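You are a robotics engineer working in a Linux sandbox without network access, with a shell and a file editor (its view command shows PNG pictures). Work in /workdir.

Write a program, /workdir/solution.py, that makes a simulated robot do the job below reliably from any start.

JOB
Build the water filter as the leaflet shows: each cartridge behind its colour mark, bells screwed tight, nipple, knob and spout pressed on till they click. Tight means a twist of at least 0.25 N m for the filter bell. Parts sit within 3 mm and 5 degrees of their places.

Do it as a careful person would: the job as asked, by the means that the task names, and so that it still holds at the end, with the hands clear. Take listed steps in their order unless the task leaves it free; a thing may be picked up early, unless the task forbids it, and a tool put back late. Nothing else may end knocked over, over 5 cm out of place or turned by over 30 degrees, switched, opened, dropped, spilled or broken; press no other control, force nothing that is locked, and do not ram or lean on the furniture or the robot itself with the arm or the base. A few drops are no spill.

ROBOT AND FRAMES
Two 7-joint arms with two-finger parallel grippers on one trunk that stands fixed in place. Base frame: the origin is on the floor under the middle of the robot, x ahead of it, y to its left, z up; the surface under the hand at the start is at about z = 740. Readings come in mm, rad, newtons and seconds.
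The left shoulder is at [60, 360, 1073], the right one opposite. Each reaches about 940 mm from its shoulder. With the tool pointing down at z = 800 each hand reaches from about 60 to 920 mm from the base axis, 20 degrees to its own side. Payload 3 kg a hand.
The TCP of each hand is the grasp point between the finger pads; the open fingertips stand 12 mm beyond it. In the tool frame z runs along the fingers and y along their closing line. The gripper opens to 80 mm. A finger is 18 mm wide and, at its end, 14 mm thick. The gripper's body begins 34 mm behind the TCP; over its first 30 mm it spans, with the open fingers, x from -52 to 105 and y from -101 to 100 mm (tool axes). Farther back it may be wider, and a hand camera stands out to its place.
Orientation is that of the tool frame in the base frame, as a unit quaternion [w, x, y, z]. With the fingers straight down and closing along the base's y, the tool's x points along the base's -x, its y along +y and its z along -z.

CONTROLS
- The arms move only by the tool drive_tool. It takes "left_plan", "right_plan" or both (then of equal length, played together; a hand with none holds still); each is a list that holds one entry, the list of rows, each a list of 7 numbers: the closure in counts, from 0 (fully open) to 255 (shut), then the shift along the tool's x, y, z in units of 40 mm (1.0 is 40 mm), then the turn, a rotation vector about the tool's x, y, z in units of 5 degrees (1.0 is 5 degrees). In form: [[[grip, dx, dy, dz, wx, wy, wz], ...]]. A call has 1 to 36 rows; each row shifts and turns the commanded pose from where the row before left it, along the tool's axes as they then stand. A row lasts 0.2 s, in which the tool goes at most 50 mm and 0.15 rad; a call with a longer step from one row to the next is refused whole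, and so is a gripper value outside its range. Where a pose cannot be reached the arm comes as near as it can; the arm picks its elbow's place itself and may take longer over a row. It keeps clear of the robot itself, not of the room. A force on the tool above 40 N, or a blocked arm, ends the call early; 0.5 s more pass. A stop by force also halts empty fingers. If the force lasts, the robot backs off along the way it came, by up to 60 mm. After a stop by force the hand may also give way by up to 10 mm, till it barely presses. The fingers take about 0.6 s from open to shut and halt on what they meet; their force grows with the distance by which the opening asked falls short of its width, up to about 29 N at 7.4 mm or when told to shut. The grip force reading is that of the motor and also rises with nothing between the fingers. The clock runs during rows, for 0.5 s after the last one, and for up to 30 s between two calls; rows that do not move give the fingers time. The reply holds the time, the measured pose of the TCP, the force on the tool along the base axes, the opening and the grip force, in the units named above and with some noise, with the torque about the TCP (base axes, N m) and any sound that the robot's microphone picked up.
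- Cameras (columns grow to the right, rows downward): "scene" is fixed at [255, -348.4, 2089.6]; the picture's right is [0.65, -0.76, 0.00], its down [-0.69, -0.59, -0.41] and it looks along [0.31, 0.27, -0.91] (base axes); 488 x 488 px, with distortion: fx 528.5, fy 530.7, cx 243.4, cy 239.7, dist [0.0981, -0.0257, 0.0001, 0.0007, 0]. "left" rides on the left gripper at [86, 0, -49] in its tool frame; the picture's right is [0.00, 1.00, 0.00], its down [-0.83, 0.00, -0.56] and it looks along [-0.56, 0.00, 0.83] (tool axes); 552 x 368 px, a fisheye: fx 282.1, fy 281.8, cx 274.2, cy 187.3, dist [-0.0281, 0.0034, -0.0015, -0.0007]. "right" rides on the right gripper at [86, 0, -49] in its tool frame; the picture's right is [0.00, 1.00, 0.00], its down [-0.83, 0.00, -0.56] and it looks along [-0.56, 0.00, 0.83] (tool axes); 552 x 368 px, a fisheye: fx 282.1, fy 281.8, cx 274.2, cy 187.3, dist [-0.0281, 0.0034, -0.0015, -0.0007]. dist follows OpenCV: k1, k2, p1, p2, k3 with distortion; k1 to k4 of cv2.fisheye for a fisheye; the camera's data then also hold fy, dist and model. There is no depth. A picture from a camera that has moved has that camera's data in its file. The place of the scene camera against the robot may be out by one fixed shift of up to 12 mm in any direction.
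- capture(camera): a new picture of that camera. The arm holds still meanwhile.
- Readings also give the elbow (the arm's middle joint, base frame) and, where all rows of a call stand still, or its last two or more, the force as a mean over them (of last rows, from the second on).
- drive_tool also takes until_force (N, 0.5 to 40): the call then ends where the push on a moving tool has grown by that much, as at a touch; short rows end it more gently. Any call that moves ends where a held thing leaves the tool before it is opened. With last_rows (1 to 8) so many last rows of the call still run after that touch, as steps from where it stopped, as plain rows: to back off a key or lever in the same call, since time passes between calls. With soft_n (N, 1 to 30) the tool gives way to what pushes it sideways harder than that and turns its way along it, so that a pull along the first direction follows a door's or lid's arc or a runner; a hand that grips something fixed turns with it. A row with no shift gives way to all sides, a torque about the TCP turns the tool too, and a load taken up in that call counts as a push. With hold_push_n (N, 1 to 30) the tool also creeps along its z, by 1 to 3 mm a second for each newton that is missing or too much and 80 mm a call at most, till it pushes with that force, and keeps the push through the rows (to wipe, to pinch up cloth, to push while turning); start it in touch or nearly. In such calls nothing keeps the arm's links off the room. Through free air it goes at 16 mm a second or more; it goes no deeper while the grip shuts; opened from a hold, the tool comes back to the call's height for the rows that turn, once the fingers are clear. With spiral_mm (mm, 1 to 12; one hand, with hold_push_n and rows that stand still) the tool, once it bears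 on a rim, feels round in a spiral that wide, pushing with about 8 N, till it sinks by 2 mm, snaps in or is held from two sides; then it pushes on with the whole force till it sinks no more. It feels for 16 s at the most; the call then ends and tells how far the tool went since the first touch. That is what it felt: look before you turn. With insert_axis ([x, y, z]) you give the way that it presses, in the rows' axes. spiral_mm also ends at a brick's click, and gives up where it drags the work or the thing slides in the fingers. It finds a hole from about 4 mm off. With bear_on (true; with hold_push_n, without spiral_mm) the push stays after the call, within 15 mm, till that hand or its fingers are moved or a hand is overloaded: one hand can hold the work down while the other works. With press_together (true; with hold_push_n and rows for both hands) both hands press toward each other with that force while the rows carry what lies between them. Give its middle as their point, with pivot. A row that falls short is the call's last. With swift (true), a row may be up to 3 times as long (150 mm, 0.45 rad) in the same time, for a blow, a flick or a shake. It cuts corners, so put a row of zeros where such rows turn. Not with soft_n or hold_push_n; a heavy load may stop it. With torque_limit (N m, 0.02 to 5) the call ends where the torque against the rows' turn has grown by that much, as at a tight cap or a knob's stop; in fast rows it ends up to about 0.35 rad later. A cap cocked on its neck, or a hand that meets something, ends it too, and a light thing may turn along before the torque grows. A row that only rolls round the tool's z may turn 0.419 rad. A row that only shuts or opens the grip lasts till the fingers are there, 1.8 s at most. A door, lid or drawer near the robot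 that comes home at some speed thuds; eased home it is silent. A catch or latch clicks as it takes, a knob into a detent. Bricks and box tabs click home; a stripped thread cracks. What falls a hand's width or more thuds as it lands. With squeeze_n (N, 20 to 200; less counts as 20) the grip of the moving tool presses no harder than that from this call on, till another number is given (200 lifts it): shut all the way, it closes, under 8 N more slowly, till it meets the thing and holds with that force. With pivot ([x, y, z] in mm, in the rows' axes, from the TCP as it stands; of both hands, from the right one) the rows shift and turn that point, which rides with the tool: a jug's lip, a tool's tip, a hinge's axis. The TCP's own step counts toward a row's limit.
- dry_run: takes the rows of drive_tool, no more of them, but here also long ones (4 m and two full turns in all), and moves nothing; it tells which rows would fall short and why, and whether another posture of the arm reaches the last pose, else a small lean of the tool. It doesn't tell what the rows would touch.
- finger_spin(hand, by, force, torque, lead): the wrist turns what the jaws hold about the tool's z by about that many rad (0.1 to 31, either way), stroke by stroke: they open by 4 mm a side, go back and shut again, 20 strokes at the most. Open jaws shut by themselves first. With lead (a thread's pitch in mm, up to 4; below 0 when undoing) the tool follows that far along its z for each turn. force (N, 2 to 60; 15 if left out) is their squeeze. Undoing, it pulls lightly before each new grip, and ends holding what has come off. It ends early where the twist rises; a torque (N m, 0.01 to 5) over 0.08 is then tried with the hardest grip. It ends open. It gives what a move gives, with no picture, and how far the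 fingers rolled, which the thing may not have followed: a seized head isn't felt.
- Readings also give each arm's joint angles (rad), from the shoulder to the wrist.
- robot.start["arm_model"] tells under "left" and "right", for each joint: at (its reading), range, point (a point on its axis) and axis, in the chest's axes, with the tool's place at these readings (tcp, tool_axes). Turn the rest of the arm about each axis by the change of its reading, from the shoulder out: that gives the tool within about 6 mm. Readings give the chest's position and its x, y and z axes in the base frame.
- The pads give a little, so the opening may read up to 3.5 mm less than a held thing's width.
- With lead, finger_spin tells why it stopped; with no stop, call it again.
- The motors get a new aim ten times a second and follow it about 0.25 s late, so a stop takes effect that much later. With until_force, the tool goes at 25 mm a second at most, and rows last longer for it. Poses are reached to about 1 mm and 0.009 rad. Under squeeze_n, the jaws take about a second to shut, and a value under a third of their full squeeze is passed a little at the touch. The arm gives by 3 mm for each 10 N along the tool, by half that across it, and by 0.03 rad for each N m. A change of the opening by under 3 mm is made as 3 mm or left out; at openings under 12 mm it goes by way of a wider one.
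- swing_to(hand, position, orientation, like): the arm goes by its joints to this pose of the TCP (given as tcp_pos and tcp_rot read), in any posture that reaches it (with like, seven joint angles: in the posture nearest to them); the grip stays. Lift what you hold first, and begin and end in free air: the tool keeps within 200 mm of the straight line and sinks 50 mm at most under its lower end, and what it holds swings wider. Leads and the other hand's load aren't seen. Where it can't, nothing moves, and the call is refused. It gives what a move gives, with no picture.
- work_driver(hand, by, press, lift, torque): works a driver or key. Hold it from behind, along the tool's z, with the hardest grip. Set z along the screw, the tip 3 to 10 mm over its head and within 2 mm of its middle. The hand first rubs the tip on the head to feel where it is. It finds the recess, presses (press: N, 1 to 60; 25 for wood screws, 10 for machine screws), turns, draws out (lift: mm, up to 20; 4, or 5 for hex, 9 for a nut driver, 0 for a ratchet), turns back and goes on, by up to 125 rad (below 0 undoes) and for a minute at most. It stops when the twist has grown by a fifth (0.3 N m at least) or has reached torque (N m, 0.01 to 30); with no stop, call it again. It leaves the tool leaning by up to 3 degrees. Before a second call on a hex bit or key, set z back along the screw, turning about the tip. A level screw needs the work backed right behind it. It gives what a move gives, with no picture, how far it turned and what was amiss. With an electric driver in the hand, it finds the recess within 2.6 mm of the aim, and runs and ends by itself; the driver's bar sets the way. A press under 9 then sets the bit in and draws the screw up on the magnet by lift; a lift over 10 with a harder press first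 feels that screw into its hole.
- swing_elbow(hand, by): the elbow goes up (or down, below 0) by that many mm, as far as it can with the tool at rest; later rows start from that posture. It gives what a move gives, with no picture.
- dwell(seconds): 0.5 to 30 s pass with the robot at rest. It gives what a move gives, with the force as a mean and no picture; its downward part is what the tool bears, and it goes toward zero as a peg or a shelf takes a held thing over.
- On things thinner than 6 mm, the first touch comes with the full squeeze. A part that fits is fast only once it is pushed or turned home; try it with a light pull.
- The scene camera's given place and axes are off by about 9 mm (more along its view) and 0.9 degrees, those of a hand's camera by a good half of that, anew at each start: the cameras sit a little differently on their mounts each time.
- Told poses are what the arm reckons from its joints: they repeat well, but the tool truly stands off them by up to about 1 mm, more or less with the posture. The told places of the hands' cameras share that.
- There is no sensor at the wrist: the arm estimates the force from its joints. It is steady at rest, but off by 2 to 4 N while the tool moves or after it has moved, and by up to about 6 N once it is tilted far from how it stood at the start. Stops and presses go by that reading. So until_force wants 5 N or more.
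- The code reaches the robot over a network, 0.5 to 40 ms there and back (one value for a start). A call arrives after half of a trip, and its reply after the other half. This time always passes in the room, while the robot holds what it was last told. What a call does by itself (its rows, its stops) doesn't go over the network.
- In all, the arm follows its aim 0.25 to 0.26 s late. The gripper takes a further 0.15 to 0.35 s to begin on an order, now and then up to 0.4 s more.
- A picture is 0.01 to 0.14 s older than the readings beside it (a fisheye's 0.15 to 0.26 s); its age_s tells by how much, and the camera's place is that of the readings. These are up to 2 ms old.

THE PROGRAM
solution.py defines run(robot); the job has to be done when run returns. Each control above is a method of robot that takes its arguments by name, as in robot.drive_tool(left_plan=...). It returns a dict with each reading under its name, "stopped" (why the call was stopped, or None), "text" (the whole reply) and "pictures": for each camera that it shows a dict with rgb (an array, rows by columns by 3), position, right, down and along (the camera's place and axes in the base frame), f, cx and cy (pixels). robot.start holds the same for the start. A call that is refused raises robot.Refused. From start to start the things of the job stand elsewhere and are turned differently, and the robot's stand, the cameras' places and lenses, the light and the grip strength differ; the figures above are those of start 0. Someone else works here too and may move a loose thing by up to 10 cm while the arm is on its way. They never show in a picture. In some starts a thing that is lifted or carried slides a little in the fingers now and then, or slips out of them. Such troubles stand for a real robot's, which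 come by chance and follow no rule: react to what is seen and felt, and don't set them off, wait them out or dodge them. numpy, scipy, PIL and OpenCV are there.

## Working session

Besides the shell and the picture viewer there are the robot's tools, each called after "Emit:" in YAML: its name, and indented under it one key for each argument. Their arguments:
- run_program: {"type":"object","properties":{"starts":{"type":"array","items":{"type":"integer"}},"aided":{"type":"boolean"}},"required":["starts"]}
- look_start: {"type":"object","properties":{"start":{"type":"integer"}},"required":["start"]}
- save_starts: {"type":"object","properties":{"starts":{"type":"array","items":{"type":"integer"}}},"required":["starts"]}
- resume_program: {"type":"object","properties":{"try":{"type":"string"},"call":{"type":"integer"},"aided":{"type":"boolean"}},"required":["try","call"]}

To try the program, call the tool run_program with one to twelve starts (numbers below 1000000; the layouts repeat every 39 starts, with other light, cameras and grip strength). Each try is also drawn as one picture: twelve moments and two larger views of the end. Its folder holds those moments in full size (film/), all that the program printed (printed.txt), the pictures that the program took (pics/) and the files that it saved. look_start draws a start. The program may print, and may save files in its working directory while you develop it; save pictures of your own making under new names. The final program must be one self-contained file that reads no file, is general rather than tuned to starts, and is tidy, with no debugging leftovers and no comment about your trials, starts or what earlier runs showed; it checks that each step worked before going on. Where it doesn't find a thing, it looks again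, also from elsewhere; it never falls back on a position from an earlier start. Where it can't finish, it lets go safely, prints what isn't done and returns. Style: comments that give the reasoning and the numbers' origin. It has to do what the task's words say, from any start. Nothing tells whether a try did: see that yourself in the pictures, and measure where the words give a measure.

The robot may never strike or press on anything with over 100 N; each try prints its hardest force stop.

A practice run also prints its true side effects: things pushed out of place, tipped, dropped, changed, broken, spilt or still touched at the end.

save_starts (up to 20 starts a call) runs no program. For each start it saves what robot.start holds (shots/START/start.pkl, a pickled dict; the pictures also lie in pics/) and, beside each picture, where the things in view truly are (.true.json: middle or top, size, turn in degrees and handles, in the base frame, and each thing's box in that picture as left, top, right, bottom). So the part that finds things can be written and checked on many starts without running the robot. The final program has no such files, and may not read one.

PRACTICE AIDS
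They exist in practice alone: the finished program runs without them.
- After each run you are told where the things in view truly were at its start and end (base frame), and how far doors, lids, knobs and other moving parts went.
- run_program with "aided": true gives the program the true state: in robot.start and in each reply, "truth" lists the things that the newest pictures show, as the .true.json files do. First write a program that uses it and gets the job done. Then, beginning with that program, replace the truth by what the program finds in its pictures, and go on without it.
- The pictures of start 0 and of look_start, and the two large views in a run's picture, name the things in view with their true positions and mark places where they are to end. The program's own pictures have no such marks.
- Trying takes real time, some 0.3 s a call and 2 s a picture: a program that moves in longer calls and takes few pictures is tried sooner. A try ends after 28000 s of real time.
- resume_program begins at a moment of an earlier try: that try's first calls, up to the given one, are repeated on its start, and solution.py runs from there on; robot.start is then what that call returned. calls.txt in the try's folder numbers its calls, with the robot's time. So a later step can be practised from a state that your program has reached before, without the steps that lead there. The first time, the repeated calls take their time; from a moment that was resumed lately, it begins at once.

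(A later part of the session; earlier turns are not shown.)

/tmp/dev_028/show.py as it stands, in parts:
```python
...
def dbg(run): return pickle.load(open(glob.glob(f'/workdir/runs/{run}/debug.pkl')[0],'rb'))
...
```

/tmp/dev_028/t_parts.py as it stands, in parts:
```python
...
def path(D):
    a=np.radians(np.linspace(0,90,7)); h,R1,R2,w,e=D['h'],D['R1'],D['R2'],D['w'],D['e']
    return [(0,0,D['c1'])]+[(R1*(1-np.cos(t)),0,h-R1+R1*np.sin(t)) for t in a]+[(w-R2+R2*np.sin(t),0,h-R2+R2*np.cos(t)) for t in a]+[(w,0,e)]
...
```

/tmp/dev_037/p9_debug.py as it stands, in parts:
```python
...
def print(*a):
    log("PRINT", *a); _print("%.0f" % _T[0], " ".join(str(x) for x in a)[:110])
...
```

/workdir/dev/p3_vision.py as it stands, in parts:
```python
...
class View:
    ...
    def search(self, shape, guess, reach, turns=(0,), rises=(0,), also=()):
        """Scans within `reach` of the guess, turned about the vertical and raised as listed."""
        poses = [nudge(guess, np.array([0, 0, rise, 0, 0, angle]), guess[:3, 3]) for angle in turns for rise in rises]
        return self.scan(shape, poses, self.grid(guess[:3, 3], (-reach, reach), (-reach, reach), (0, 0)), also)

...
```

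Emit:
resume_program:
  try: "037_start1083"
  call: 374
  aided: true

```text
start 1083: the program ran to its end; ended at 817 s after 1 calls; force stops 0; side effects: filter spout is still touched; picture: runs/039_start1083/film.png
truly, at the start (base frame, mm): filter base middle [636.0, -72.0, 769.0], turned -89.0 degrees; seal ring middle [612.0, 340.0, 754.0], turned -102.0 degrees; sediment cartridge middle [778.0, 215.0, 792.0], turned -102.0 degrees; seal ring middle [594.0, 254.0, 754.0], turned -102.0 degrees; carbon cartridge middle [760.0, 129.0, 792.0], turned -102.0 degrees; seal ring middle [576.0, 168.0, 754.0], turned -102.0 degrees; ceramic cartridge middle [796.0, 301.0, 792.0], turned -102.0 degrees; filter bell middle [748.0, -303.0, 804.0], turned -86.0 degrees; filter bell middle [754.0, -391.0, 804.0], turned -86.0 degrees; filter bell middle [760.0, -478.0, 804.0], turned -86.0 degrees; hose nipple middle [675.0, 166.0, 770.0], turned -102.0 degrees; swan spout middle [603.0, -453.0, 817.0], turned 4.0 degrees; tap knob middle [575.0, -333.0, 755.0], turned -86.0 degrees; aluminium tray middle [690.0, 234.0, 749.0], turned -102.0 degrees; baking tray middle [669.0, -396.0, 749.0], turned -86.0 degrees
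truly, at the end (base frame, mm): filter base middle [637.0, -71.0, 769.0], turned -89.0 degrees; seal ring middle [662.0, -156.0, 776.0], turned -137.0 degrees; sediment cartridge middle [660.0, 15.0, 822.0], turned -122.0 degrees; seal ring middle [661.0, -71.0, 776.0], turned -128.0 degrees; carbon cartridge middle [661.0, -70.0, 822.0], turned -106.0 degrees; seal ring middle [660.0, 15.0, 776.0], turned -114.0 degrees; ceramic cartridge middle [662.0, -156.0, 822.0], turned -159.0 degrees; filter bell middle [660.0, 15.0, 838.0], turned -91.0 degrees; filter bell middle [661.0, -71.0, 838.0], turned -44.0 degrees; filter bell middle [662.0, -157.0, 838.0], turned -52.0 degrees; hose nipple middle [592.0, 41.0, 800.0], turned -116.0 degrees; swan spout middle [565.0, -184.0, 860.0], turned -91.0 degrees; tap knob middle [594.0, -114.0, 791.0], turned -80.0 degrees; baking tray middle [669.0, -396.0, 749.0], turned -86.0 degrees; filter leaflet middle [956.0, -84.0, 873.0], turned -90.0 degrees; aluminium tray middle [690.0, 234.0, 749.0], turned -102.0 degrees
time_s: 816.9
left_tcp_pos: [481.3, 379.6, 1061.2]
left_tcp_rot: [-0.003, 0.001, 1.0, 0.002]
left_wrist_force: [-0.3, -0.9, -0.2]
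left_moment: [0.13, -0.11, 0.07]
left_opening: 36.0
left_grasp_force: 0.0
left_joint angles: [-0.089, -0.368, 0.042, 2.485, 0.012, 1.03, -0.058]
left_elbow: [24.1, 353.0, 1396.9]
right_tcp_pos: [594.9, -183.5, 893.1]
right_tcp_rot: [0.002, -0.173, 0.985, -0.001]
right_wrist_force: [0.4, 1.4, 0.3]
right_moment: [-0.03, -0.1, -0.04]
right_opening: 9.2
right_grasp_force: 39.7
right_joint angles: [0.201, 0.302, 0.119, 2.175, -0.061, 0.665, 0.014]
right_elbow: [226.9, -316.0, 1349.8]
right joints allow a turn about the tool's z of: [2.793, -4.189]
chest position: [-0.0, 0.1, 1073.0]
chest axes: [[1.0, 0.0, 0.0], [0.0, 1.0, 0.0], [0.0, 0.0, 1.0]]
stopped in row 11 (right hand): the force on the tool changed by as much as was asked; the commanded pose now lies on the row's line, as far along as the tool got
{'name': 'filter base', 'centre': [637.0, -71.0, 769.0], 'yaw': -89.0, 'tilt': 0, 'foot_top_z': [740.0, 798.0]}
{'name': 'swan spout', 'centre': [565.0, -184.0, 860.0], 'yaw': -91.0, 'tilt': 1, 'foot_top_z': [787.0, 932.0]}
```

Emit:
resume_program:
  try: "037_start1083"
  call: 375
  aided: true

```text
start 1083: the program ran to its end; ended at 835 s after 1 calls; force stops 0; side effects: filter spout is still touched; picture: runs/040_start1083/film.png
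truly, at the start (base frame, mm): filter base middle [636.0, -72.0, 769.0], turned -89.0 degrees; seal ring middle [612.0, 340.0, 754.0], turned -102.0 degrees; sediment cartridge middle [778.0, 215.0, 792.0], turned -102.0 degrees; seal ring middle [594.0, 254.0, 754.0], turned -102.0 degrees; carbon cartridge middle [760.0, 129.0, 792.0], turned -102.0 degrees; seal ring middle [576.0, 168.0, 754.0], turned -102.0 degrees; ceramic cartridge middle [796.0, 301.0, 792.0], turned -102.0 degrees; filter bell middle [748.0, -303.0, 804.0], turned -86.0 degrees; filter bell middle [754.0, -391.0, 804.0], turned -86.0 degrees; filter bell middle [760.0, -478.0, 804.0], turned -86.0 degrees; hose nipple middle [675.0, 166.0, 770.0], turned -102.0 degrees; swan spout middle [603.0, -453.0, 817.0], turned 4.0 degrees; tap knob middle [575.0, -333.0, 755.0], turned -86.0 degrees; aluminium tray middle [690.0, 234.0, 749.0], turned -102.0 degrees; baking tray middle [669.0, -396.0, 749.0], turned -86.0 degrees
truly, at the end (base frame, mm): filter base middle [637.0, -71.0, 769.0], turned -89.0 degrees; seal ring middle [662.0, -156.0, 776.0], turned -137.0 degrees; sediment cartridge middle [660.0, 15.0, 822.0], turned -122.0 degrees; seal ring middle [661.0, -71.0, 776.0], turned -128.0 degrees; carbon cartridge middle [661.0, -70.0, 822.0], turned -106.0 degrees; seal ring middle [660.0, 15.0, 776.0], turned -114.0 degrees; ceramic cartridge middle [662.0, -156.0, 822.0], turned -159.0 degrees; filter bell middle [660.0, 15.0, 838.0], turned -91.0 degrees; filter bell middle [661.0, -71.0, 838.0], turned -44.0 degrees; filter bell middle [662.0, -157.0, 838.0], turned -52.0 degrees; hose nipple middle [592.0, 41.0, 800.0], turned -116.0 degrees; swan spout middle [563.0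, -191.0, 847.0], turned -75.0 degrees; tap knob middle [594.0, -114.0, 791.0], turned -80.0 degrees; baking tray middle [669.0, -396.0, 749.0], turned -86.0 degrees; filter leaflet middle [956.0, -84.0, 873.0], turned -90.0 degrees; aluminium tray middle [690.0, 234.0, 749.0], turned -102.0 degrees
time_s: 834.9
left_tcp_pos: [481.0, 379.6, 1061.3]
left_tcp_rot: [-0.002, 0.001, 1.0, 0.003]
left_wrist_force: [0.1, -0.8, -0.4]
left_mean force: [-0.26, -0.56, 0.16]
left_moment: [0.11, 0.07, -0.03]
left_opening: 36.0
left_grasp_force: 0.1
left_joint angles: [-0.089, -0.368, 0.042, 2.485, 0.012, 1.03, -0.058]
left_elbow: [24.2, 353.1, 1397.0]
right_tcp_pos: [589.0, -182.7, 881.0]
right_tcp_rot: [0.001, -0.175, 0.985, -0.008]
right_wrist_force: [0.4, -2.1, 8.2]
right_mean force: [0.64, 1.45, 7.05]
right_moment: [-0.36, -0.05, -0.05]
right_opening: 9.2
right_grasp_force: 39.9
right_joint angles: [0.213, 0.316, 0.113, 2.194, -0.086, 0.635, 0.038]
right_elbow: [229.9, -314.0, 1348.3]
right joints allow a turn about the tool's z of: [2.793, -4.189]
the right tool went since the first touch: [-5.0, 0.8, -1.7]
chest position: [-0.2, 0.1, 1073.0]
chest axes: [[1.0, 0.0, 0.0002], [0.0, 1.0, 0.0], [-0.0002, 0.0, 1.0]]
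{'name': 'filter base', 'centre': [637.0, -71.0, 769.0], 'yaw': -89.0, 'tilt': 0, 'foot_top_z': [740.0, 798.0]}
{'name': 'swan spout', 'centre': [563.0, -191.0, 847.0], 'yaw': -75.0, 'tilt': 4, 'foot_top_z': [773.0, 921.0]}
```

```bash
cd /workdir && grep -l "left the tool\|slipped out" runs/*/printed.txt | wc -l; ls -d runs/0{2[5-9],3[0-8]}_* | wc -l; cat > /tmp/sl.py <<'E'
import sys; sys.path.insert(0,'/workdir/dev')
from show import *
import re
for lg in sorted(glob.glob('/workdir/runs/*/log.txt')):
    L=open(lg).read().split('\n'); run=lg.split('/')[-2]
    for i,l in enumerate(L):
        if 'left the tool' in l and ' #' in l and 'PRINT' not in l:
            n=int(re.search(r'#(\d+)',l)[1]); prev=[x for x in L[:i] if re.search(r' #\d+ ',x)][-1]
            P=lambda x:np.array(re.search(r'\[([^\]]*)\]',x)[1].split(),float)
            try: D=dbg(run)
            except Exception: continue
            step=[x for x in L[:i] if ' STEP ' in x][-1].split(' call')[0].split('STEP ')[1]
            p=P(prev); k=[w for w in ('bell','cartridge','ring','knob','nipple','spout') if w in step][0]
            after=[t for m,v in D['views'].items() if m>n and m<n+9 for t in v['truth'] if k in t['name']]
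            t=min(after,key=lambda t:gap(t['centre'],p)) if after else None
            print(run,step,'row',re.search(r'row (\d+)',l)[1],'from',p,re.search(r'tl\d+',prev)[0],'moved',P(l)-p,'| after',t and (np.array(t['centre'])[:2]-p[:2],t['tilt']))
E
python3 /tmp/sl.py; echo; grep -c "went since" runs/0{27,28,34,36}_*/log.txt | grep -v ":0"; for f in runs/0{27,28,34,36}_*/log.txt; do awk '/ STEP /{s=$3" "$4} /went since/{print FILENAME, s, $0}' $f | sed 's/ e \[.*\(the [a-z]* tool went\)/ \1/' | cut -c1-190; done
```

```text
15
90
018_start1 setting on bell 1 row 5 from [ 761.8 -350.7  855.9] tl0 moved [ 0.   0.  25.3] | after (array([ 2.2, -1.3]), 0)
018_start2 setting on bell 1 row 4 from [ 750.8 -200.5  879.9] tl3 moved [  0.4   0.7 140.9] | after (array([2.2, 2.5]), 0)
023_start53 cartridge 2 row 4 from [759.2 179.2 850.1] tl0 moved [  1.1   0.4 148.1] | after (array([-3.2, -5.2]), 0)
027_start1039 setting on bell 2 row 4 from [ 806.7 -329.4  878.6] tl0 moved [  0.3   0.5 131.4] | after (array([3.3, 2.4]), 0)
028_start1049 cartridge 2 row 4 from [805.4 238.7 849.7] tl0 moved [ -0.1   0.  130.5] | after (array([-6.4, -6.7]), 0)
028_start1050 setting on bell 3 row 5 from [ 769.4 -242.1  853.8] tl0 moved [-0.2 -0.2 25.1] | after (array([ 0.6, -1.9]), 0)
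034_start1053 setting on bell 3 row 7 from [ 754.1 -327.6  853.9] tl1 moved [ 0.4 -0.2 24.7] | after (array([-0.1, -1.4]), 0)
036_start1070 setting on bell 3 row 7 from [ 805.7 -196.3  853.7] tl0 moved [-0.6  0.2 23.7] | after (array([-0.7,  0.3]), 0)
036_start1072 setting on bell 1 row 6 from [ 811.5 -339.8  879.2] tl7 moved [ -4.6  15.7 156.7] | after (array([ -8.5, -12.2]), 0)
038_start1078 setting on bell 2 row 4 from [ 805.8 -326.6  878.6] tl0 moved [  0.1   0.5 121.4] | after (array([7.2, 6.6]), 0)

runs/027_start1032/log.txt:2
runs/027_start1038/log.txt:1
runs/027_start1039/log.txt:1
runs/027_start1040/log.txt:1
runs/028_start1049/log.txt:1
runs/028_start1050/log.txt:1
runs/034_start1056/log.txt:1
runs/034_start1062/log.txt:1
runs/036_start1067/log.txt:1
runs/027_start1032/log.txt nipple call  654.5   #287 l [670.8 195.4 822.1] hd-15 tl23 the left tool went since the first touch: [1.2, -1.2, -11.2]', 'stopped in row 3 (left hand): it sank an
runs/027_start1032/log.txt knob call  708.7   #316 r [666.9  41.2 801.2] hd-2 tl14 the right tool went since the first touch: [-0.4, -0.2, 0.0]', 'stopped in row 3 (right hand): it sank and 
runs/027_start1038/log.txt nipple call  645.5   #282 l [673.   36.1 820.4] hd-28 tl22 the left tool went since the first touch: [1.3, -0.2, -11.2]', 'stopped in row 3 (left hand): it sank an
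runs/027_start1039/log.txt knob call  716.5   #323 r [687.5 -74.3 798.9] hd-0 tl19 the right tool went since the first touch: [-1.5, 0.1, -9.0]', 'stopped in row 3 (right hand): it sank and 
runs/027_start1040/log.txt spout call  733.6   #336 r [ 598.6 -138.1  881.7] hd19 tl1 the right tool went since the first touch: [3.1, 2.6, -10.8]', 'stopped in row 3 (right hand): it sank a
runs/028_start1049/log.txt nipple call  651.1   #294 l [669.8 144.  820.5] hd-20 tl23 the left tool went since the first touch: [1.9, -0.3, -10.4]', 'stopped in row 3 (left hand): it sank an
runs/028_start1050/log.txt knob call  749.0   #342 r [623.  -67.7 798.6] hd3 tl16 the right tool went since the first touch: [-0.1, -0.4, 0.1]', 'stopped in row 3 (right hand): it sank and b
runs/034_start1056/log.txt nipple call  660.8   #283 l [623.9  93.6 820.5] hd-25 tl24 the left tool went since the first touch: [1.9, -0.9, -10.5]', 'stopped in row 3 (left hand): it sank an
runs/034_start1062/log.txt cartridge 2  277.2   #153 l [730.5 -68.5 857.1] hd-32 tl4 the left tool went since the first touch: [-3.9, 1.7, 0.7]', 'stopped in row 3 (left hand): it sank and b
runs/036_start1067/log.txt spout call  861.1   #385 r [ 621.3 -140.5  881.4] hd17 tl1 the right tool went since the first touch: [2.9, 2.8, -10.7]', 'stopped in row 3 (right hand): it sank a
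```

```bash
cd /workdir && ls dev && wc -l dev/p*.py && cat dev/p5_hand.py
```

```text
build.py
cal.pkl
crop.py
explore_head.py
f.sh
fitbase.py
fitbase2.py
fitlib.py
fitspout.py
geo.py
lay.py
lg.sh
mont.py
old_p6_v1.txt
p0.pkl
p1_head.py
p2_shapes.py
p3_vision.py
p4_kit.py
p5_hand.py
p6_job.py
p9_debug.py
ps.pkl
rect.py
ringstat.py
rs.py
show.py
t_base.py
t_base2.py
t_bs.py
t_bs2.py
t_col.py
t_f2.py
t_f3.py
t_f4.py
t_find.py
t_ghost.py
t_h3.py
t_held.py
t_held2.py
t_hunt.py
t_hunt2.py
t_joint.py
t_marks.py
t_moved.py
t_parts.py
t_pick.py
t_prof.py
t_rail.py
t_ring.py
t_ring2.py
t_ring3.py
t_room.py
t_seat.py
t_sl.py
t_slide.py
t_sv.py
t_two.py
tools.py
x_drop.py
x_knob.py
x_off.py
x_seat.py
x_slid.py
x_txt.py
x_views.py
xh.py
   73 dev/p1_head.py
   94 dev/p2_shapes.py
  223 dev/p3_vision.py
   81 dev/p4_kit.py
  144 dev/p5_hand.py
  511 dev/p6_job.py
   69 dev/p9_debug.py
 1195 total


# ---------------------------------------------------------------- hands

class Trouble(Exception):
    """Something went amiss that a fresh attempt may cure."""


def aiming(heading, tilt, roll=0.0):
    """Tool axes with the fingers leaning out along `heading`; unrolled, they close level across it."""
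    return turn([0, 0, heading]) @ turn([0, -tilt, 0]) @ turn([0, 0, roll]) @ np.diag([-1.0, 1.0, -1.0])


def grasp_at(height, tilt, heading=0.0, aside=0.0):
    """The tool's pose in a part's frame that sets the pads astride the part's axis, with the
    fingertips' lowest corner at `height`. The 17 mm pads have their middle 2.9 mm beyond the TCP."""
    drop = 9.1 * np.cos(np.radians(tilt)) + 9 * np.sin(np.radians(tilt))
    return frame((0, aside, height + drop), aiming(heading, tilt)) @ frame((0, 0, -2.9))


def standing_off(tool, point):
    """The tool's pose drawn back level, if need be, till the point lies well inside the picture.
    The camera looks 34 degrees beyond the fingers and sees 37 degrees to either side of that."""
    eye, ahead = apply(tool, (86, 0, -49)), unit(-tool[:3, 0] * (1, 1, 0))
    wanted = (eye[2] - point[2]) * np.tan(np.radians(180 - lean_of(tool) + 20))
    return frame(-ahead * max(0, wanted - (point - eye) @ ahead)) @ tool


def headroom(tool, opening, posts):
    """How far the hand, coming down to this pose, stays from the nearest of the posts."""
    half = opening / 2
    boxes = [((-25, -101, -45), (25, 101, -34)), ((-32, -101, -105), (32, 101, -45)),     # body
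             ((-53, -17, -88), (-32, 17, -42)), ((32, -22, -90), (112, 22, -48))]         # camera and its mount
    for s in (-1, 1):
        boxes += [((-9, s * half, -8), (9, s * (half + 16), 12)), ((-9, s * half, -34), (9, s * (half + 40), -18))]
    points = apply(tool, np.vstack([
        np.stack(np.meshgrid(*(np.linspace(a, b, int(abs(b - a) / 10) + 2) for a, b in zip(*box))), -1).reshape(-1, 3)
        for box in boxes]))
    beside = np.linalg.norm(points[:, None, :2] - posts[:, :2], axis=2) - posts[:, 3]
    return np.maximum(beside, points[:, None, 2] - posts[:, 2]).min()


class Hand:
    """One arm with its gripper and camera. Rows are steps from the commanded pose, `aim`, which
    runs ahead of the measured `pose` while the hand presses on something."""

    def __init__(self, robot, side):
        self.robot, self.side = robot, side
        self.outward = 1 if side == "left" else -1
        self.shoulder = np.array([60, 360 * self.outward, 1073])
        self.mount = np.eye(4)
        self.closure = 0
        self.clicked = False
        self.note(robot.start)
        self.aim = self.pose

    def note(self, reply):
        w, *xyz = reply[f"{self.side}_tcp_rot"]
        self.pose = frame(reply[f"{self.side}_tcp_pos"], Rotation.from_quat([*xyz, w]).as_matrix())
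        self.opening = reply[f"{self.side}_opening"]
        self.roll = np.degrees(reply[f"{self.side}_joint angles"][6]) * self.outward    # the arms are mirrored
        self.push = reply.get(f"{self.side}_mean force", reply[f"{self.side}_wrist_force"])[2]
        self.clicked |= bool(re.search(r"heard:.*(snap|click)", reply["text"]))
        return reply

    def still(self, count):
        return [[self.closure, 0, 0, 0, 0, 0, 0]] * count

    def rows_to(self, goal, step):
        """Rows of at most `step` mm and 8 degrees (a row may turn 8.6) from the aim to the goal."""
        way = inverse(self.aim) @ goal
        shift, spin = way[:3, 3], rotvec_of(way)
        count = int(max(1, np.ceil(np.linalg.norm(shift) / step - 1e-6), np.ceil(np.linalg.norm(spin) / 8)))
        self.aim = goal
        return [[self.closure, *(turn(-spin * i / count) @ shift / count / 40).tolist(), *(spin / count / 5).tolist()]
                for i in range(count)]

    def drive(self, rows, **options):
        """Plays the rows. Returns why they were stopped, or None."""
        for i in range(0, len(rows), 36):
            reply = self.note(self.robot.drive_tool(**{f"{self.side}_plan": [rows[i:i + 36]]}, **options))
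            if reply["stopped"]:
                self.aim = self.pose
                return reply["stopped"]
        return None

    def move(self, *goals, step=45):
        """Moves through free air. The arm lags by a good row, so a still row after each leg
        keeps it from cutting the corner, and two at the end bring it to rest for a picture.
        It stops up to a millimetre beside its aim, and much the same after the next short move;
        reckoning that move from the measured pose makes up for it."""
        rows = [row for goal in goals for row in self.rows_to(goal, step) + self.still(1)]
        stopped = self.drive(rows + self.still(1))
        self.aim = self.pose
        if stopped:
            raise Trouble(f"the {self.side} hand was {stopped}")
        if np.linalg.norm(self.pose[:3, 3] - goals[-1][:3, 3]) > 10:
            raise Trouble(f"the {self.side} hand fell short of its goal")

    def travel(self, goal, height):
        """Goes to the goal, with the TCP at `height` or above on the way across."""
        legs = [at_height(pose, height) for pose in (self.aim, goal) if pose[2, 3] < height - 1]
        self.move(*legs, goal)

    def lower(self, goal, force=8, step=5):
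        """Goes down to the goal, or till the push has grown by `force`. True if it touched."""
        touched = self.drive(self.rows_to(goal, step) + self.still(2), until_force=force) is not None
        if touched:
            self.aim = at_height(goal, self.pose[2, 3])
        return touched

    def feel_for_hole(self):
        """Lets a part that bears on the rim of its place feel its way in, straight down."""
        self.drive(self.still(3), hold_push_n=10, spiral_mm=5, insert_axis=(-self.pose[2, :3]).tolist())
        self.aim = self.pose

    def grip(self, opening, squeeze=200):
        self.closure = round(255 * (1 - opening / 80))
        self.drive(self.still(1), squeeze_n=squeeze)

    def holds(self, part):
        """The pads give, so the opening may read up to 3.5 mm under a held thing's width."""
        return self.closure == 255 and abs(self.opening - part.width) < min(3.5, part.width / 2)

    def look(self):
        return View(self.robot.capture(camera=self.side)["pictures"][self.side], self.pose, self.opening, self.mount)

    def park(self):
        """Up and back over its own tray, out of the other arm's way."""
        goal = frame((480, 380 * self.outward, 1060), aiming(0, 0))
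        if gap(self.pose[:3, 3], goal[:3, 3]) > 20:
            self.travel(goal, CLEAR + 15)

    def heading_to(self, point):
        return np.degrees(np.arctan2(*(point - self.shoulder)[1::-1]))

    def tilt_to_reach(self, point, heights):
        """The least lean that lets the TCP stand over the point at all these heights. The wrist
        lies 207 mm behind the TCP and 88 mm toward the shoulder, and keeps 8 mm short of the
        719 mm that the stretched arm spans."""
        tilts = np.radians(np.arange(35))[:, None]
        out = gap(point, self.shoulder) - 88 * np.cos(tilts) - 207 * np.sin(tilts)
        up = np.array(heights) + 207 * np.cos(tilts) - 88 * np.sin(tilts) - self.shoulder[2]
        return int((np.hypot(out, up).max(1) > 711).sum())
```

```bash
cd /workdir && cat dev/p6_job.py
```

```text
# ---------------------------------------------------------------- the job

ATTEMPTS = 6    # for each step

# The least scores that count as seeing a thing. An outline in plain view scores 0.5 to 0.9, stray
# edges up to about 0.4. A thing that is known to be near may be half hidden or in the hand's shadow.
PLAIN, FAR, HALF_HIDDEN, FAINT = 0.45, 0.4, 0.3, 0.2


class Job:
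    def __init__(self, robot):
        self.robot = robot
        self.left, self.right = Hand(robot, "left"), Hand(robot, "right")
        self.kit = {self.left: [RING, *CARTRIDGES.values(), NIPPLE], self.right: [BELL, KNOB, SPOUT]}
        self.base = None        # the base's pose, as last seen
        self.base_lost = False
        self.mounted = {}       # for each (part, place) on the base, the height of the part's foot
        self.trays = {}         # about where each hand's tray has its middle
        self.stock = {}         # (part, pose) of what was last seen in each hand's tray
        self.marks = []         # the colour in front of each neck
        self.grasp = None       # the tool's pose in the frame of the held part
        self.source = None      # where the held part was taken from
        self.failures = 0       # in the present step
        self.delivered = False  # the present step's part has come as far as its place
        self.snapped = False    # and has clicked home

    def steps(self):
        """The leaflet's steps as (name, action). Each hand serves its farthest neck first, so
        that it never reaches over what it has already put on."""
        left, right = self.left, self.right
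        yield "finding the base with the right hand", lambda: self.calibrate(right)
        yield "finding the base with the left hand", lambda: self.calibrate(left)
        for i in (2, 1, 0):
            yield f"seal ring {i + 1}", lambda i=i: self.drop_ring(left, NECKS[i])
        for i in (2, 1, 0):
            yield f"cartridge {i + 1}", lambda i=i: self.set_on(left, CARTRIDGES[self.marks[i]], NECKS[i], DECK)
        for i in (0, 1, 2):
            yield f"setting on bell {i + 1}", lambda i=i: self.set_on(right, BELL, NECKS[i], THREAD)
            yield f"screwing bell {i + 1} tight", lambda i=i: self.screw(NECKS[i])
        yield "nipple", lambda: self.press_on(left, NIPPLE, INLET)
        yield "knob", lambda: self.press_on(right, KNOB, VALVE)
        yield "spout", lambda: self.press_on(right, SPOUT, OUTLET)

    # ------------------------------------------------------------ seeing the base

    def assembly(self, without=None):
        """The base's shape with what has been built onto it. Rings and cartridges have 1 to 2 mm
        of play, so their edges tell nothing about the base: they only hide, till a bell covers them."""
        drums = list(BASE.drums)
        for (part, at), foot in self.mounted.items():
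            has_play = part is RING or part in CARTRIDGES.values()
            if (part, at) != without and not (has_play and (BELL, at) in self.mounted):
                drums += [Drum(d.r, d.low + foot, d.high + foot, d.edges, *at)
                          for d in (part.shape.solid(2) if has_play else part.shape).drums]
        return replace(BASE, drums=drums)

    def spot(self, at):
        return apply(self.base, (*at, DECK))

    def place_of(self, at, foot):
        """A part's pose on the base. The spout's arc, along its own x, points to the front."""
        return self.base @ upright(*at, foot, -90)

    def other(self, hand):
        return self.right if hand is self.left else self.left

    def take_turn(self, hand):
        self.other(hand).park()
        if self.base_lost:
            self.find_base(hand)

    def find_base(self, hand):
        """Searches the table in front of the robot, from one viewpoint after another."""
        for x, y in np.roll([(560, 150), (480, 0), (620, 40)], -self.failures, axis=0):
            hand.travel(frame((x, y * hand.outward, 1060), aiming(0, 0)), 1040)
            hits = hand.look().search(self.assembly(), upright(700, 0, TABLE, -90), 250, range(-30, 31, 2))
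            if hits and hits[0].score > HALF_HIDDEN:
                self.base, self.base_lost = hits[0].pose, False
                return
        raise Trouble("the base is not in view")

    def track_base(self, views):
        """Refits the base. It stands loose, and each arm sees it a millimetre or two apart."""
        shape = replace(self.assembly(), spots=[])
        seen = fit(views, shape, views[-1].search(shape, self.base, 8, range(-3, 4))[0].pose, (3, 3, 0.3, 0, 0, 1))
        self.base_lost = seen.score < HALF_HIDDEN
        if self.base_lost:
            raise Trouble("the base is not where it was")
        self.base = at_height(seen.pose, TABLE)

    def calibrate(self, hand):
        """The camera sits some millimetres off its told place. Pictures of the base from several
        heights, headings and leans give both that offset and the base's pose."""
        self.base_lost = True
        self.take_turn(hand)
        centre = self.base[:3, 3]
        heading = hand.heading_to(centre)
        views, matches = [], []
        for back, z, yaw, tilt in ((110, 1020, heading / 2, 0), (70, 930, heading + 65, 0), (70, 930, heading - 65, 0),
                                   (80, 890, 0, 0), (60, 860, heading / 2, 22)):
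            hand.move(at_height(frame(centre + turn([0, 0, heading]) @ (-back, 0, 0), aiming(yaw, tilt)), z))
            views.append(hand.look())
            for hit in views[-1].search(BASE, self.base, 22, (-2, 0, 2), (-10, -5, 0, 5, 10))[:1]:
                seen = fit(views[-1:], BASE, hit.pose, (5, 5, 5, 1, 1, 2))
                if seen.score > PLAIN:
                    matches.append(views[-1].match(BASE, seen.pose, 1.5))
        base, mount = self.base, hand.mount
        for span in (30, 3, 2, 1.5):
            matches = matches if span > 2 else [view.match(BASE, base, span) for view in views]
            base, mount = solve(matches, base, self.base, (30, 30, 0, 0, 0, 10), (0, 0, 0), span, mount)
        if min(view.score(BASE, base) for view in views) < PLAIN:
            raise Trouble("the pictures of the base disagree")
        self.base, hand.mount = base, mount
        self.trays[hand] = apply(base, (-320 * hand.outward, 10, 0))    # only the middle of where to search
        self.read_marks(views[-1])
        if hand is self.right:
            self.survey(hand, 0)    # the left hand will work beside this tray before anything is taken from it

    def read_marks(self, view):
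        """Of the three marks the orange one has the least blue; of the others, black is the darker."""
        tones = view.tones[view.pixels(apply(self.base, MARKS))]
        orange = np.argmin((tones[:, 2] + 0.05) / (tones[:, 0] + 0.05))
        black = min((i for i in range(3) if i != orange), key=lambda i: tones[i].sum())
        self.marks = ["orange" if i == orange else "black" if i == black else "white" for i in range(3)]

    # ------------------------------------------------------------ seeing the parts

    def loose(self, views, hand, part):
        """Where parts of this kind stand about the hand's tray, the surest first. The search
        reaches half a tray's width (130 mm) and the 100 mm by which a part may have been moved."""
        guess = part.resting(*self.trays[hand][:2], yaw_of(self.base))
        poses = []
        for hit in views[-1].search(part.shape, guess, 230, part.turns, also=views[:-1]):
            x, y, _ = apply(inverse(self.base), hit.pose[:3, 3])
            on_base = abs(x) < 145 and abs(y) < 75      # its outline and 10 mm
            if hit.score > FAR and not on_base:
                poses.append(hit.pose)
        return poses[:part.count - sum(p is part for p, _ in self.mounted)]

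    def survey(self, hand, viewpoint):
        """Notes what stands about the hand's tray. Stray edges, such as the leaflet's, may pass for
        a part in one picture, but hardly at the same place in two. Returns the later picture."""
        hand.grip(80)
        views = []
        for back, aside in np.roll([(110, 0), (180, 80), (150, -80), (40, 0)], -viewpoint, axis=0)[[1, 0]]:
            hand.travel(at_height(frame(self.trays[hand] + (-back, aside, 0), aiming(0, 0)), 1060), CLEAR + 15)
            views.append(hand.look())
        self.stock[hand] = [(part, pose) for part in self.kit[hand] for pose in self.loose(views, hand, part)]
        return views[-1]

    def find(self, hand, part):
        """Looks for the part from one viewpoint after another. Returns the picture and its pose."""
        for viewpoint in range(self.failures, self.failures + 4):
            view = self.survey(hand, viewpoint)
            for i, (kind, pose) in enumerate(self.stock[hand]):
                if kind is part:
                    del self.stock[hand][i]
                    return view, pose
        raise Trouble(f"no {part.name} is in view")

    def sight(self, hand, part, pose, reach):
        """Looks at a standing part from close by, and returns its pose. A black ring hardly shows
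        in the hand's shadow, and a part that is taken off the base again may stand askew."""
        least = FAINT if part is RING or pose[2, 3] > TABLE + DECK - 5 else PLAIN
        view = hand.look()
        shape = replace(part.shape, spots=[])   # colours are unsure in the hand's shadow
        hit = view.search(shape, pose, reach, (0,) if part.is_round else (-4, -2, 0, 2, 4))[0]
        seen = fit([view], shape, hit.pose, (5, 5, 0.2, 0, 0, 0) if part.is_round else (5, 5, 0.2, 2, 2, 5))
        if seen.score < least:
            raise Trouble(f"the {part.name} is not where it was seen")
        return seen.pose

    def sight_held(self, hand, part, view):
        """Measures how the part sits in the fingers. One picture tells distances poorly, so it is
        taken to sit much as it was gripped, unless it fits clearly better after a slide between
        the pads or a swing about their closing line. A ring always shifts as it is pinched."""
        shape = replace(part.shape, spots=[])
        expected = hand.pose @ inverse(self.grasp)
        pads, pivot = apply(hand.pose, (0, 0, 2.9)), (0, 0, part.hold + 10)
        hinge = upright(*pads, np.degrees(np.arctan2(-hand.pose[0, 1], hand.pose[1, 1])))
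        start = view.scan(shape, [expected], view.grid(pads, (0, 0), (0, 0), (-3, 3)))[0].pose
        seen = moved = fit([view], shape, start, (0.2, 0.5, 2, 0.3, 0.2, 0 if part.is_round else 2), pivot, expected)
        if part.is_round:
            start = hunt([view], shape, expected, hinge, (-3, -1, part.hold - part.height, -2, -14, 0), (3, 1, 4, 2, 14, 0))
            moved = fit([view], shape, start, (1, 0.5, 6, 1.5, 4, 0), pivot, expected)
        elif seen.score < 0.55:
            # Once the pads are on its bend the spout swings and turns as well, and the mirror
            # images in its chrome pass for edges: that takes a second picture, from the side.
            views = [self.look_from_beside(hand), view]
            start = hunt(views, shape, expected, hinge, (-14, -2, -30, -3, -35, -16), (14, 2, 5, 3, 35, 16))
            moved = fit(views, shape, start, (1, 1, 1, 2, 2, 2), pivot)
        if moved.score > seen.score + (0 if part is RING else 0.15):
            seen = moved
        if seen.score < FAINT:
            raise Trouble(f"the {part.name} is not seen in the fingers")
        self.grasp = inverse(seen.pose) @ hand.pose
        view.in_front = [(shape, seen.pose)]

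    def look_from_beside(self, hand):
        """The other hand's picture of what this one holds, from 240 mm away."""
        other = self.other(hand)
        heading = -65 * other.outward
        other.grip(80)
        other.travel(frame(hand.pose[:3, 3] + turn([0, 0, heading]) @ (-240, 0, 40), aiming(heading, 40)), CLEAR + 15)
        view = other.look()
        other.park()
        return view

    def look_over(self, hand, at, height, swing=0, in_front=()):
        """Goes to look at a place on the base from above, and refits the base in that picture."""
        spot = self.spot(at)
        axes = aiming(hand.heading_to(spot) + swing, hand.tilt_to_reach(spot, (height,)))
        if hand.aim[2, 3] < CLEAR:
            hand.move(raised(hand.aim, 25), step=15)    # gently, off what was just let go
        hand.travel(standing_off(at_height(frame(spot, axes), height), spot), height)
        view = hand.look()
        view.in_front = in_front
        self.track_base([view])
        return view

    def inspect(self, hand, part, at, foot, rise=14):
        """Looks at a part that has been let go, with its foot expected at that height or up to
        `rise` above it. Returns its pose in the frame of that place, or None if it is not there."""
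        shape = replace(part.shape, spots=[])
        height = max(CLEAR + 15, TABLE + foot + part.hold + 80)
        view = self.look_over(hand, at, height, (0, 25, -25)[self.failures % 3], [(shape, self.place_of(at, foot))])
        view.in_front = [(self.assembly(without=(part, at)), self.base)]
        place, spin = self.place_of(at, foot), 0 if part.is_round else 12
        start = hunt([view], shape, place, place, (-1, -1, part.seat - foot - 1, -1, -1, -spin), (1, 1, rise, 1, 1, spin))
        seen = fit([view], shape, start, (0.5, 0.5, rise / 2, 2, 2, spin), expected=place)
        return inverse(place) @ seen.pose if seen.score > HALF_HIDDEN else None

    # ------------------------------------------------------------ fetching

    def posts_round(self, point):
        """What stands on the base and in the trays, apart from what stands at this point."""
        posts = np.vstack([self.assembly().posts(self.base),
                           *(part.shape.posts(pose) for stock in self.stock.values() for part, pose in stock)])
        return posts[np.linalg.norm(posts[:, :2] - point[:2], axis=1) > 8]

    def best_heading(self, hand, part, pose, grasp, swing=0):
        """Turns a round part's pose so that the hand points as nearly away from its shoulder (or
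        `swing` off that) as it can with 10 mm of room all round, or else so that it has the most room."""
        posts, heading = self.posts_round(pose[:3, 3]), hand.heading_to(pose[:3, 3]) + swing

        def merit(angle):
            return min(headroom(upright(*pose[:3, 3], heading + angle) @ grasp, part.opening, posts), 10) - 0.03 * abs(angle)
        return upright(*pose[:3, 3], heading + max(range(-60, 61, 5), key=merit))

    def nearer(self, at):
        """The hand that can stand upright over this place."""
        return min(self.kit, key=lambda hand: gap(hand.shoulder, self.spot(at)))

    def pick(self, hand, part, at, view, pose):
        """Takes the part, with the hand already leaning as it will have to at the part's place."""
        heights = np.array([TABLE + part.seat, CLEAR]) + part.hold + 15
        tilt = max(part.tilt, *(hand.tilt_to_reach(p, heights) for p in (pose[:3, 3], self.spot(at))))
        if part is RING:
            # A ring is pinched by its wall (26.7 mm off its middle), between the rails, on the side
            # away from the tray's rim.
            pose = fit([view], part.shape, pose, (5, 5, 0.2, 0, 0, 0)).pose
            rails = view.search(RAILS, pose, 2, range(-20, 21))[0].pose
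            pose = upright(*pose[:3, 3], yaw_of(rails) + 90)
            grasp = grasp_at(part.hold, tilt, aside=np.copysign(26.7, self.trays[hand][1] - pose[1, 3]))
        elif part is SPOUT:
            # The arc passes under the camera, 20 degrees to one side so that the foot stays in view.
            grasp = grasp_at(part.hold, tilt, heading=200)
        else:
            # A tray's rim may be in the fingers' way, so repeated attempts come from other sides.
            grasp = grasp_at(part.hold, tilt)
            pose = self.best_heading(hand, part, pose, grasp, (0, 0, 80, -80, 40, -40)[self.failures])
            if headroom(pose @ grasp, part.opening, self.posts_round(pose[:3, 3])) < 0:
                raise Trouble(f"there is no room for the hand at the {part.name}")
        hand.grip(part.opening)
        hand.travel(raised(pose @ grasp, 80), CLEAR + 15)
        # Someone may move it meanwhile, so it is looked at on the way down. A black ring is then
        # in the hand's shadow: that tells whether it is there, but the picture from afar tells where.
        if part is RING:
            self.sight(hand, part, pose, 2)
        else:
            pose = self.sight(hand, part, pose, 14)
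        hand.move(raised(pose @ grasp, 65))
        hand.lower(pose @ grasp)
        if hand.pose[2, 3] > (pose @ grasp)[2, 3] + 2:
            raise Trouble(f"the hand met something on its way to the {part.name}")
        if part is not RING:
            self.sight(hand, part, pose, 2)
        hand.grip(0, squeeze=20 if part is RING else 200)
        if not hand.holds(part):
            hand.grip(part.opening)
            raise Trouble(f"the fingers missed the {part.name}")
        # The pads centre the part along their closing line; along the other axes it stays put.
        off = apply(inverse(hand.pose), (pose @ grasp)[:3, 3]) * (1, 0, 1)
        self.grasp, self.source = grasp @ frame(-off), pose
        # A part that leans in its holder would bind there, so it is set upright before it is drawn out.
        held = hand.pose @ inverse(self.grasp)
        straight = upright(*held[:3, 3], yaw_of(held)) @ self.grasp
        hand.move(straight, raised(straight, 25), step=10)

    def bring(self, hand, part, at):
        """Fetches the part unless it is in hand, and lines it up 6 mm over its place. Part and
        place show in one picture, so what is left of the camera's error cancels."""
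        if not hand.holds(part):
            self.delivered = False
            self.pick(hand, part, at, *self.find(hand, part))
        place = self.place_of(at, part.seat)
        if part is not SPOUT:
            place = self.best_heading(hand, part, place, self.grasp)
        place = inverse(self.base) @ at_height(place, TABLE)
        views = []

        def over(foot):
            return self.base @ raised(place, foot) @ self.grasp

        def measure():
            if not hand.holds(part):
                raise Trouble(f"the {part.name} slipped out")
            views.append(hand.look())
            self.sight_held(hand, part, views[-1])
            self.track_base(views)

        high = over(CLEAR - TABLE)
        hand.travel(standing_off(high, self.spot(at)), high[2, 3])
        measure()
        self.delivered = True
        hand.move(over(CLEAR - TABLE), over(part.entry + 12))
        measure()
        hand.move(over(part.entry + 6))

    def foot(self, hand):
        """Height of the held part's foot above the table."""
        return (hand.pose @ inverse(self.grasp))[2, 3] - TABLE

    def left_there(self, hand, part, at, foot):
        """After a failed attempt: how the part stands at its place, if it was lost or let go there."""
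        self.take_turn(hand)
        if self.delivered and not hand.holds(part):
            hand.grip(part.opening)
            return self.inspect(hand, part, at, foot)
        return None

    # ------------------------------------------------------------ building

    def drop_ring(self, hand, at):
        """The finger inside the ring cannot pass the neck's rim, so the ring is let go level,
        with the fingertips just over the rim, and drops round the neck."""
        if self.left_there(hand, RING, at, DECK) is None:
            self.bring(hand, RING, at)
            hand.lower(raised(hand.aim, RING.entry + 4 - self.foot(hand)), force=6, step=2)
            hand.grip(12.5)     # any wider and the inner finger would push on the spigot
        self.seat_ring(self.nearer(at), at)
        self.mounted[RING, at] = DECK

    def seat_ring(self, hand, at):
        """A dropped ring may wedge askew. The fingertips, astride the neck, push it down; it gives
        only if one of them is near its high side, so the hand turns by 60 degrees between pushes.
        They come within 2 mm of their goal on a ring that lies flat, and stay 9 above it otherwise."""
        self.take_turn(hand)
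        heading = hand.heading_to(self.spot(at))
        tilt = hand.tilt_to_reach(self.spot(at), (TABLE + DECK + 15, CLEAR + 15))
        self.look_over(hand, at, CLEAR + 15)
        for roll in (90, 30, -30):
            goal = frame(self.spot(at) + (0, 0, 14), aiming(heading, tilt, roll))
            if headroom(goal, 51, self.posts_round(self.spot(at))) > 3:
                hand.move(at_height(goal, max(hand.aim[2, 3], goal[2, 3] + 100)))
                hand.move(raised(goal, 26))
                if self.failures:
                    self.centre_ring(hand, goal)
                hand.grip(51)
                hand.lower(goal, force=10, step=2)
                flat = hand.pose[2, 3] < goal[2, 3] + 5.5
                hand.move(raised(hand.aim, 100))
                # Whether it is flat has been felt; a picture from above tells that only roughly.
                if flat and sits(self.inspect(hand, RING, at, DECK), rise=4, lean=8):
                    return
        raise Trouble("the ring does not lie flat round the neck")

    def centre_ring(self, hand, goal):
        """No push helps a ring that hangs on the neck's rim by one side. The jaws close on it to
        a little under its 57 mm, which brings that side out over the rim."""
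        hand.grip(70)
        hand.lower(goal, step=2)
        hand.grip(55, squeeze=20)
        hand.grip(62)
        hand.move(raised(goal, 26), step=15)

    def set_on(self, hand, part, at, foot):
        """Lowers a cartridge or a bell till it stands, with its foot at that height."""
        off = self.left_there(hand, part, at, foot)
        if not sits(off):
            if off is not None:
                self.pick(hand, part, at, None, self.place_of(at, foot) @ off)
            self.bring(hand, part, at)
            hand.lower(raised(hand.aim, foot - 5 - self.foot(hand)), force=6, step=3)
            if self.foot(hand) > foot + 4:
                # It bears on a rim, or has slid unseen and is down already. Feeling round suits both.
                hand.feel_for_hole()
            hand.grip(part.opening)
            if not sits(self.inspect(hand, part, at, foot)):
                raise Trouble(f"the {part.name} does not stand in its place")
        self.mounted[part, at] = foot

    def screw(self, at):
        """Screws a bell down. The thread has a pitch of 3.5 mm and takes about two turns. 0.4 N m
        leaves a good margin over the 0.25 asked for, and does not yet swing the loose base round."""
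        hand = self.nearer(at)
        self.take_turn(hand)
        self.look_over(hand, at, CLEAR + 40)
        hand.grip(BELL.opening)
        goal = at_height(frame(self.spot(at), aiming(hand.heading_to(self.spot(at)), 0)), TABLE + THREAD + BELL.hold + 13)
        hand.move(raised(goal, 35))
        if hand.lower(goal):
            raise Trouble("the hand met something on its way to the bell")
        roll = hand.roll
        for _ in range(2):      # a call gives up after a minute, which is just about enough
            reply = hand.note(self.robot.finger_spin(hand=hand.side, by=22, force=20, torque=0.4, lead=3.5))
            if reply["stopped"]:
                break
        hand.aim = hand.pose
        hand.grip(BELL.opening)
        # The wrist is wound back the way it came, since the short way may run into its stop.
        above, unwind = raised(hand.aim, 50), np.array([0, 0, 0, 0, 0, roll - hand.roll])
        hand.move(*(nudge(above, share * unwind, above[:3, 3]) for share in (0, 0.5, 1)))
        if "rose to the torque" not in reply["text"]:
            raise Trouble("the bell is not tight yet")
        self.mounted[BELL, at] = BELL.seat
        if not sits(self.inspect(hand, BELL, at, BELL.seat)):
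            raise Trouble("the bell jammed before it was down")

    def press_on(self, hand, part, at):
        """Pushes a part home till it clicks."""
        if not self.snapped:
            off = self.left_there(hand, part, at, part.seat)
            if off is not None:
                self.pick(hand, part, at, None, self.place_of(at, part.seat) @ off)
            self.bring(hand, part, at)
            hand.clicked, idle = False, hand.push
            hand.lower(raised(hand.aim, part.seat - 8 - self.foot(hand)), force=12, step=1.5)
            halfway = (part.entry + part.seat) / 2
            if not hand.clicked and self.foot(hand) > halfway:
                hand.feel_for_hole()
            if not hand.clicked and self.foot(hand) > halfway:
                raise Trouble(f"the {part.name} stopped on the rim")
            # The arm gives about 1 mm for 2 N, so 2 mm steps stay short of the robot's 40 N stop.
            for _ in range(22):
                if hand.clicked or hand.push - idle > 32:
                    break
                hand.drive(hand.rows_to(raised(hand.aim, -2), 5) + hand.still(3))
            hand.drive(hand.rows_to(at_height(hand.aim, hand.pose[2, 3] + 0.5), 5) + hand.still(1))
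            if not hand.clicked:
                raise Trouble(f"the {part.name} did not click")
            self.snapped = True
            hand.grip(part.opening)
        self.take_turn(hand)
        if not sits(self.inspect(hand, part, at, part.seat, rise=1)):
            raise Trouble(f"the {part.name} is not seen in its place")
        self.mounted[part, at] = part.seat

    # ------------------------------------------------------------ running

    def back_off(self):
        """Lifts the hands off whatever they may bear on."""
        for hand in self.kit:
            hand.aim = hand.pose
            if hand.aim[2, 3] < CLEAR + 15:
                hand.drive(hand.rows_to(raised(hand.aim, 30), 10) + hand.still(2))

    def clear(self, hand):
        """Sets a held part down where it was taken from, and takes the hand out of the way."""
        for part in self.kit[hand]:
            if hand.holds(part):
                goal = self.source @ self.grasp
                hand.travel(raised(goal, 30), (at_height(self.source, CLEAR) @ self.grasp)[2, 3])
                hand.lower(goal, force=6, step=3)
                hand.grip(part.opening)
                hand.move(raised(hand.aim, 25), step=15)
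        hand.park()

    def attempt(self, name, action):
        """Tries a step till it has worked. Each attempt starts from what is seen and felt then."""
        self.delivered = self.snapped = False
        for self.failures in range(ATTEMPTS):
            try:
                action()
                return True
            except (Trouble, self.robot.Refused) as trouble:
                print(f"{name}: {trouble}")
                self.back_off()
        return False


def sits(off, rise=3, lean=5):
    """Is a part within the 3 mm and 5 degrees asked for, going by its pose in its place's frame?"""
    if off is None:
        return False
    return gap(off[:3, 3], (0, 0)) < 3 and off[2, 3] < rise and lean_of(off) < lean and abs(yaw_of(off)) < 5


def run(robot):
    job = Job(robot)
    steps = list(job.steps())
    for i, (name, action) in enumerate(steps):
        if not job.attempt(name, action):
            print("Not done:", ", ".join(step[0] for step in steps[i:]))
            break
    else:
        print("The filter is built.")
    for hand in job.kit:
        job.attempt(f"clearing the {hand.side} hand", lambda: job.clear(hand))
```

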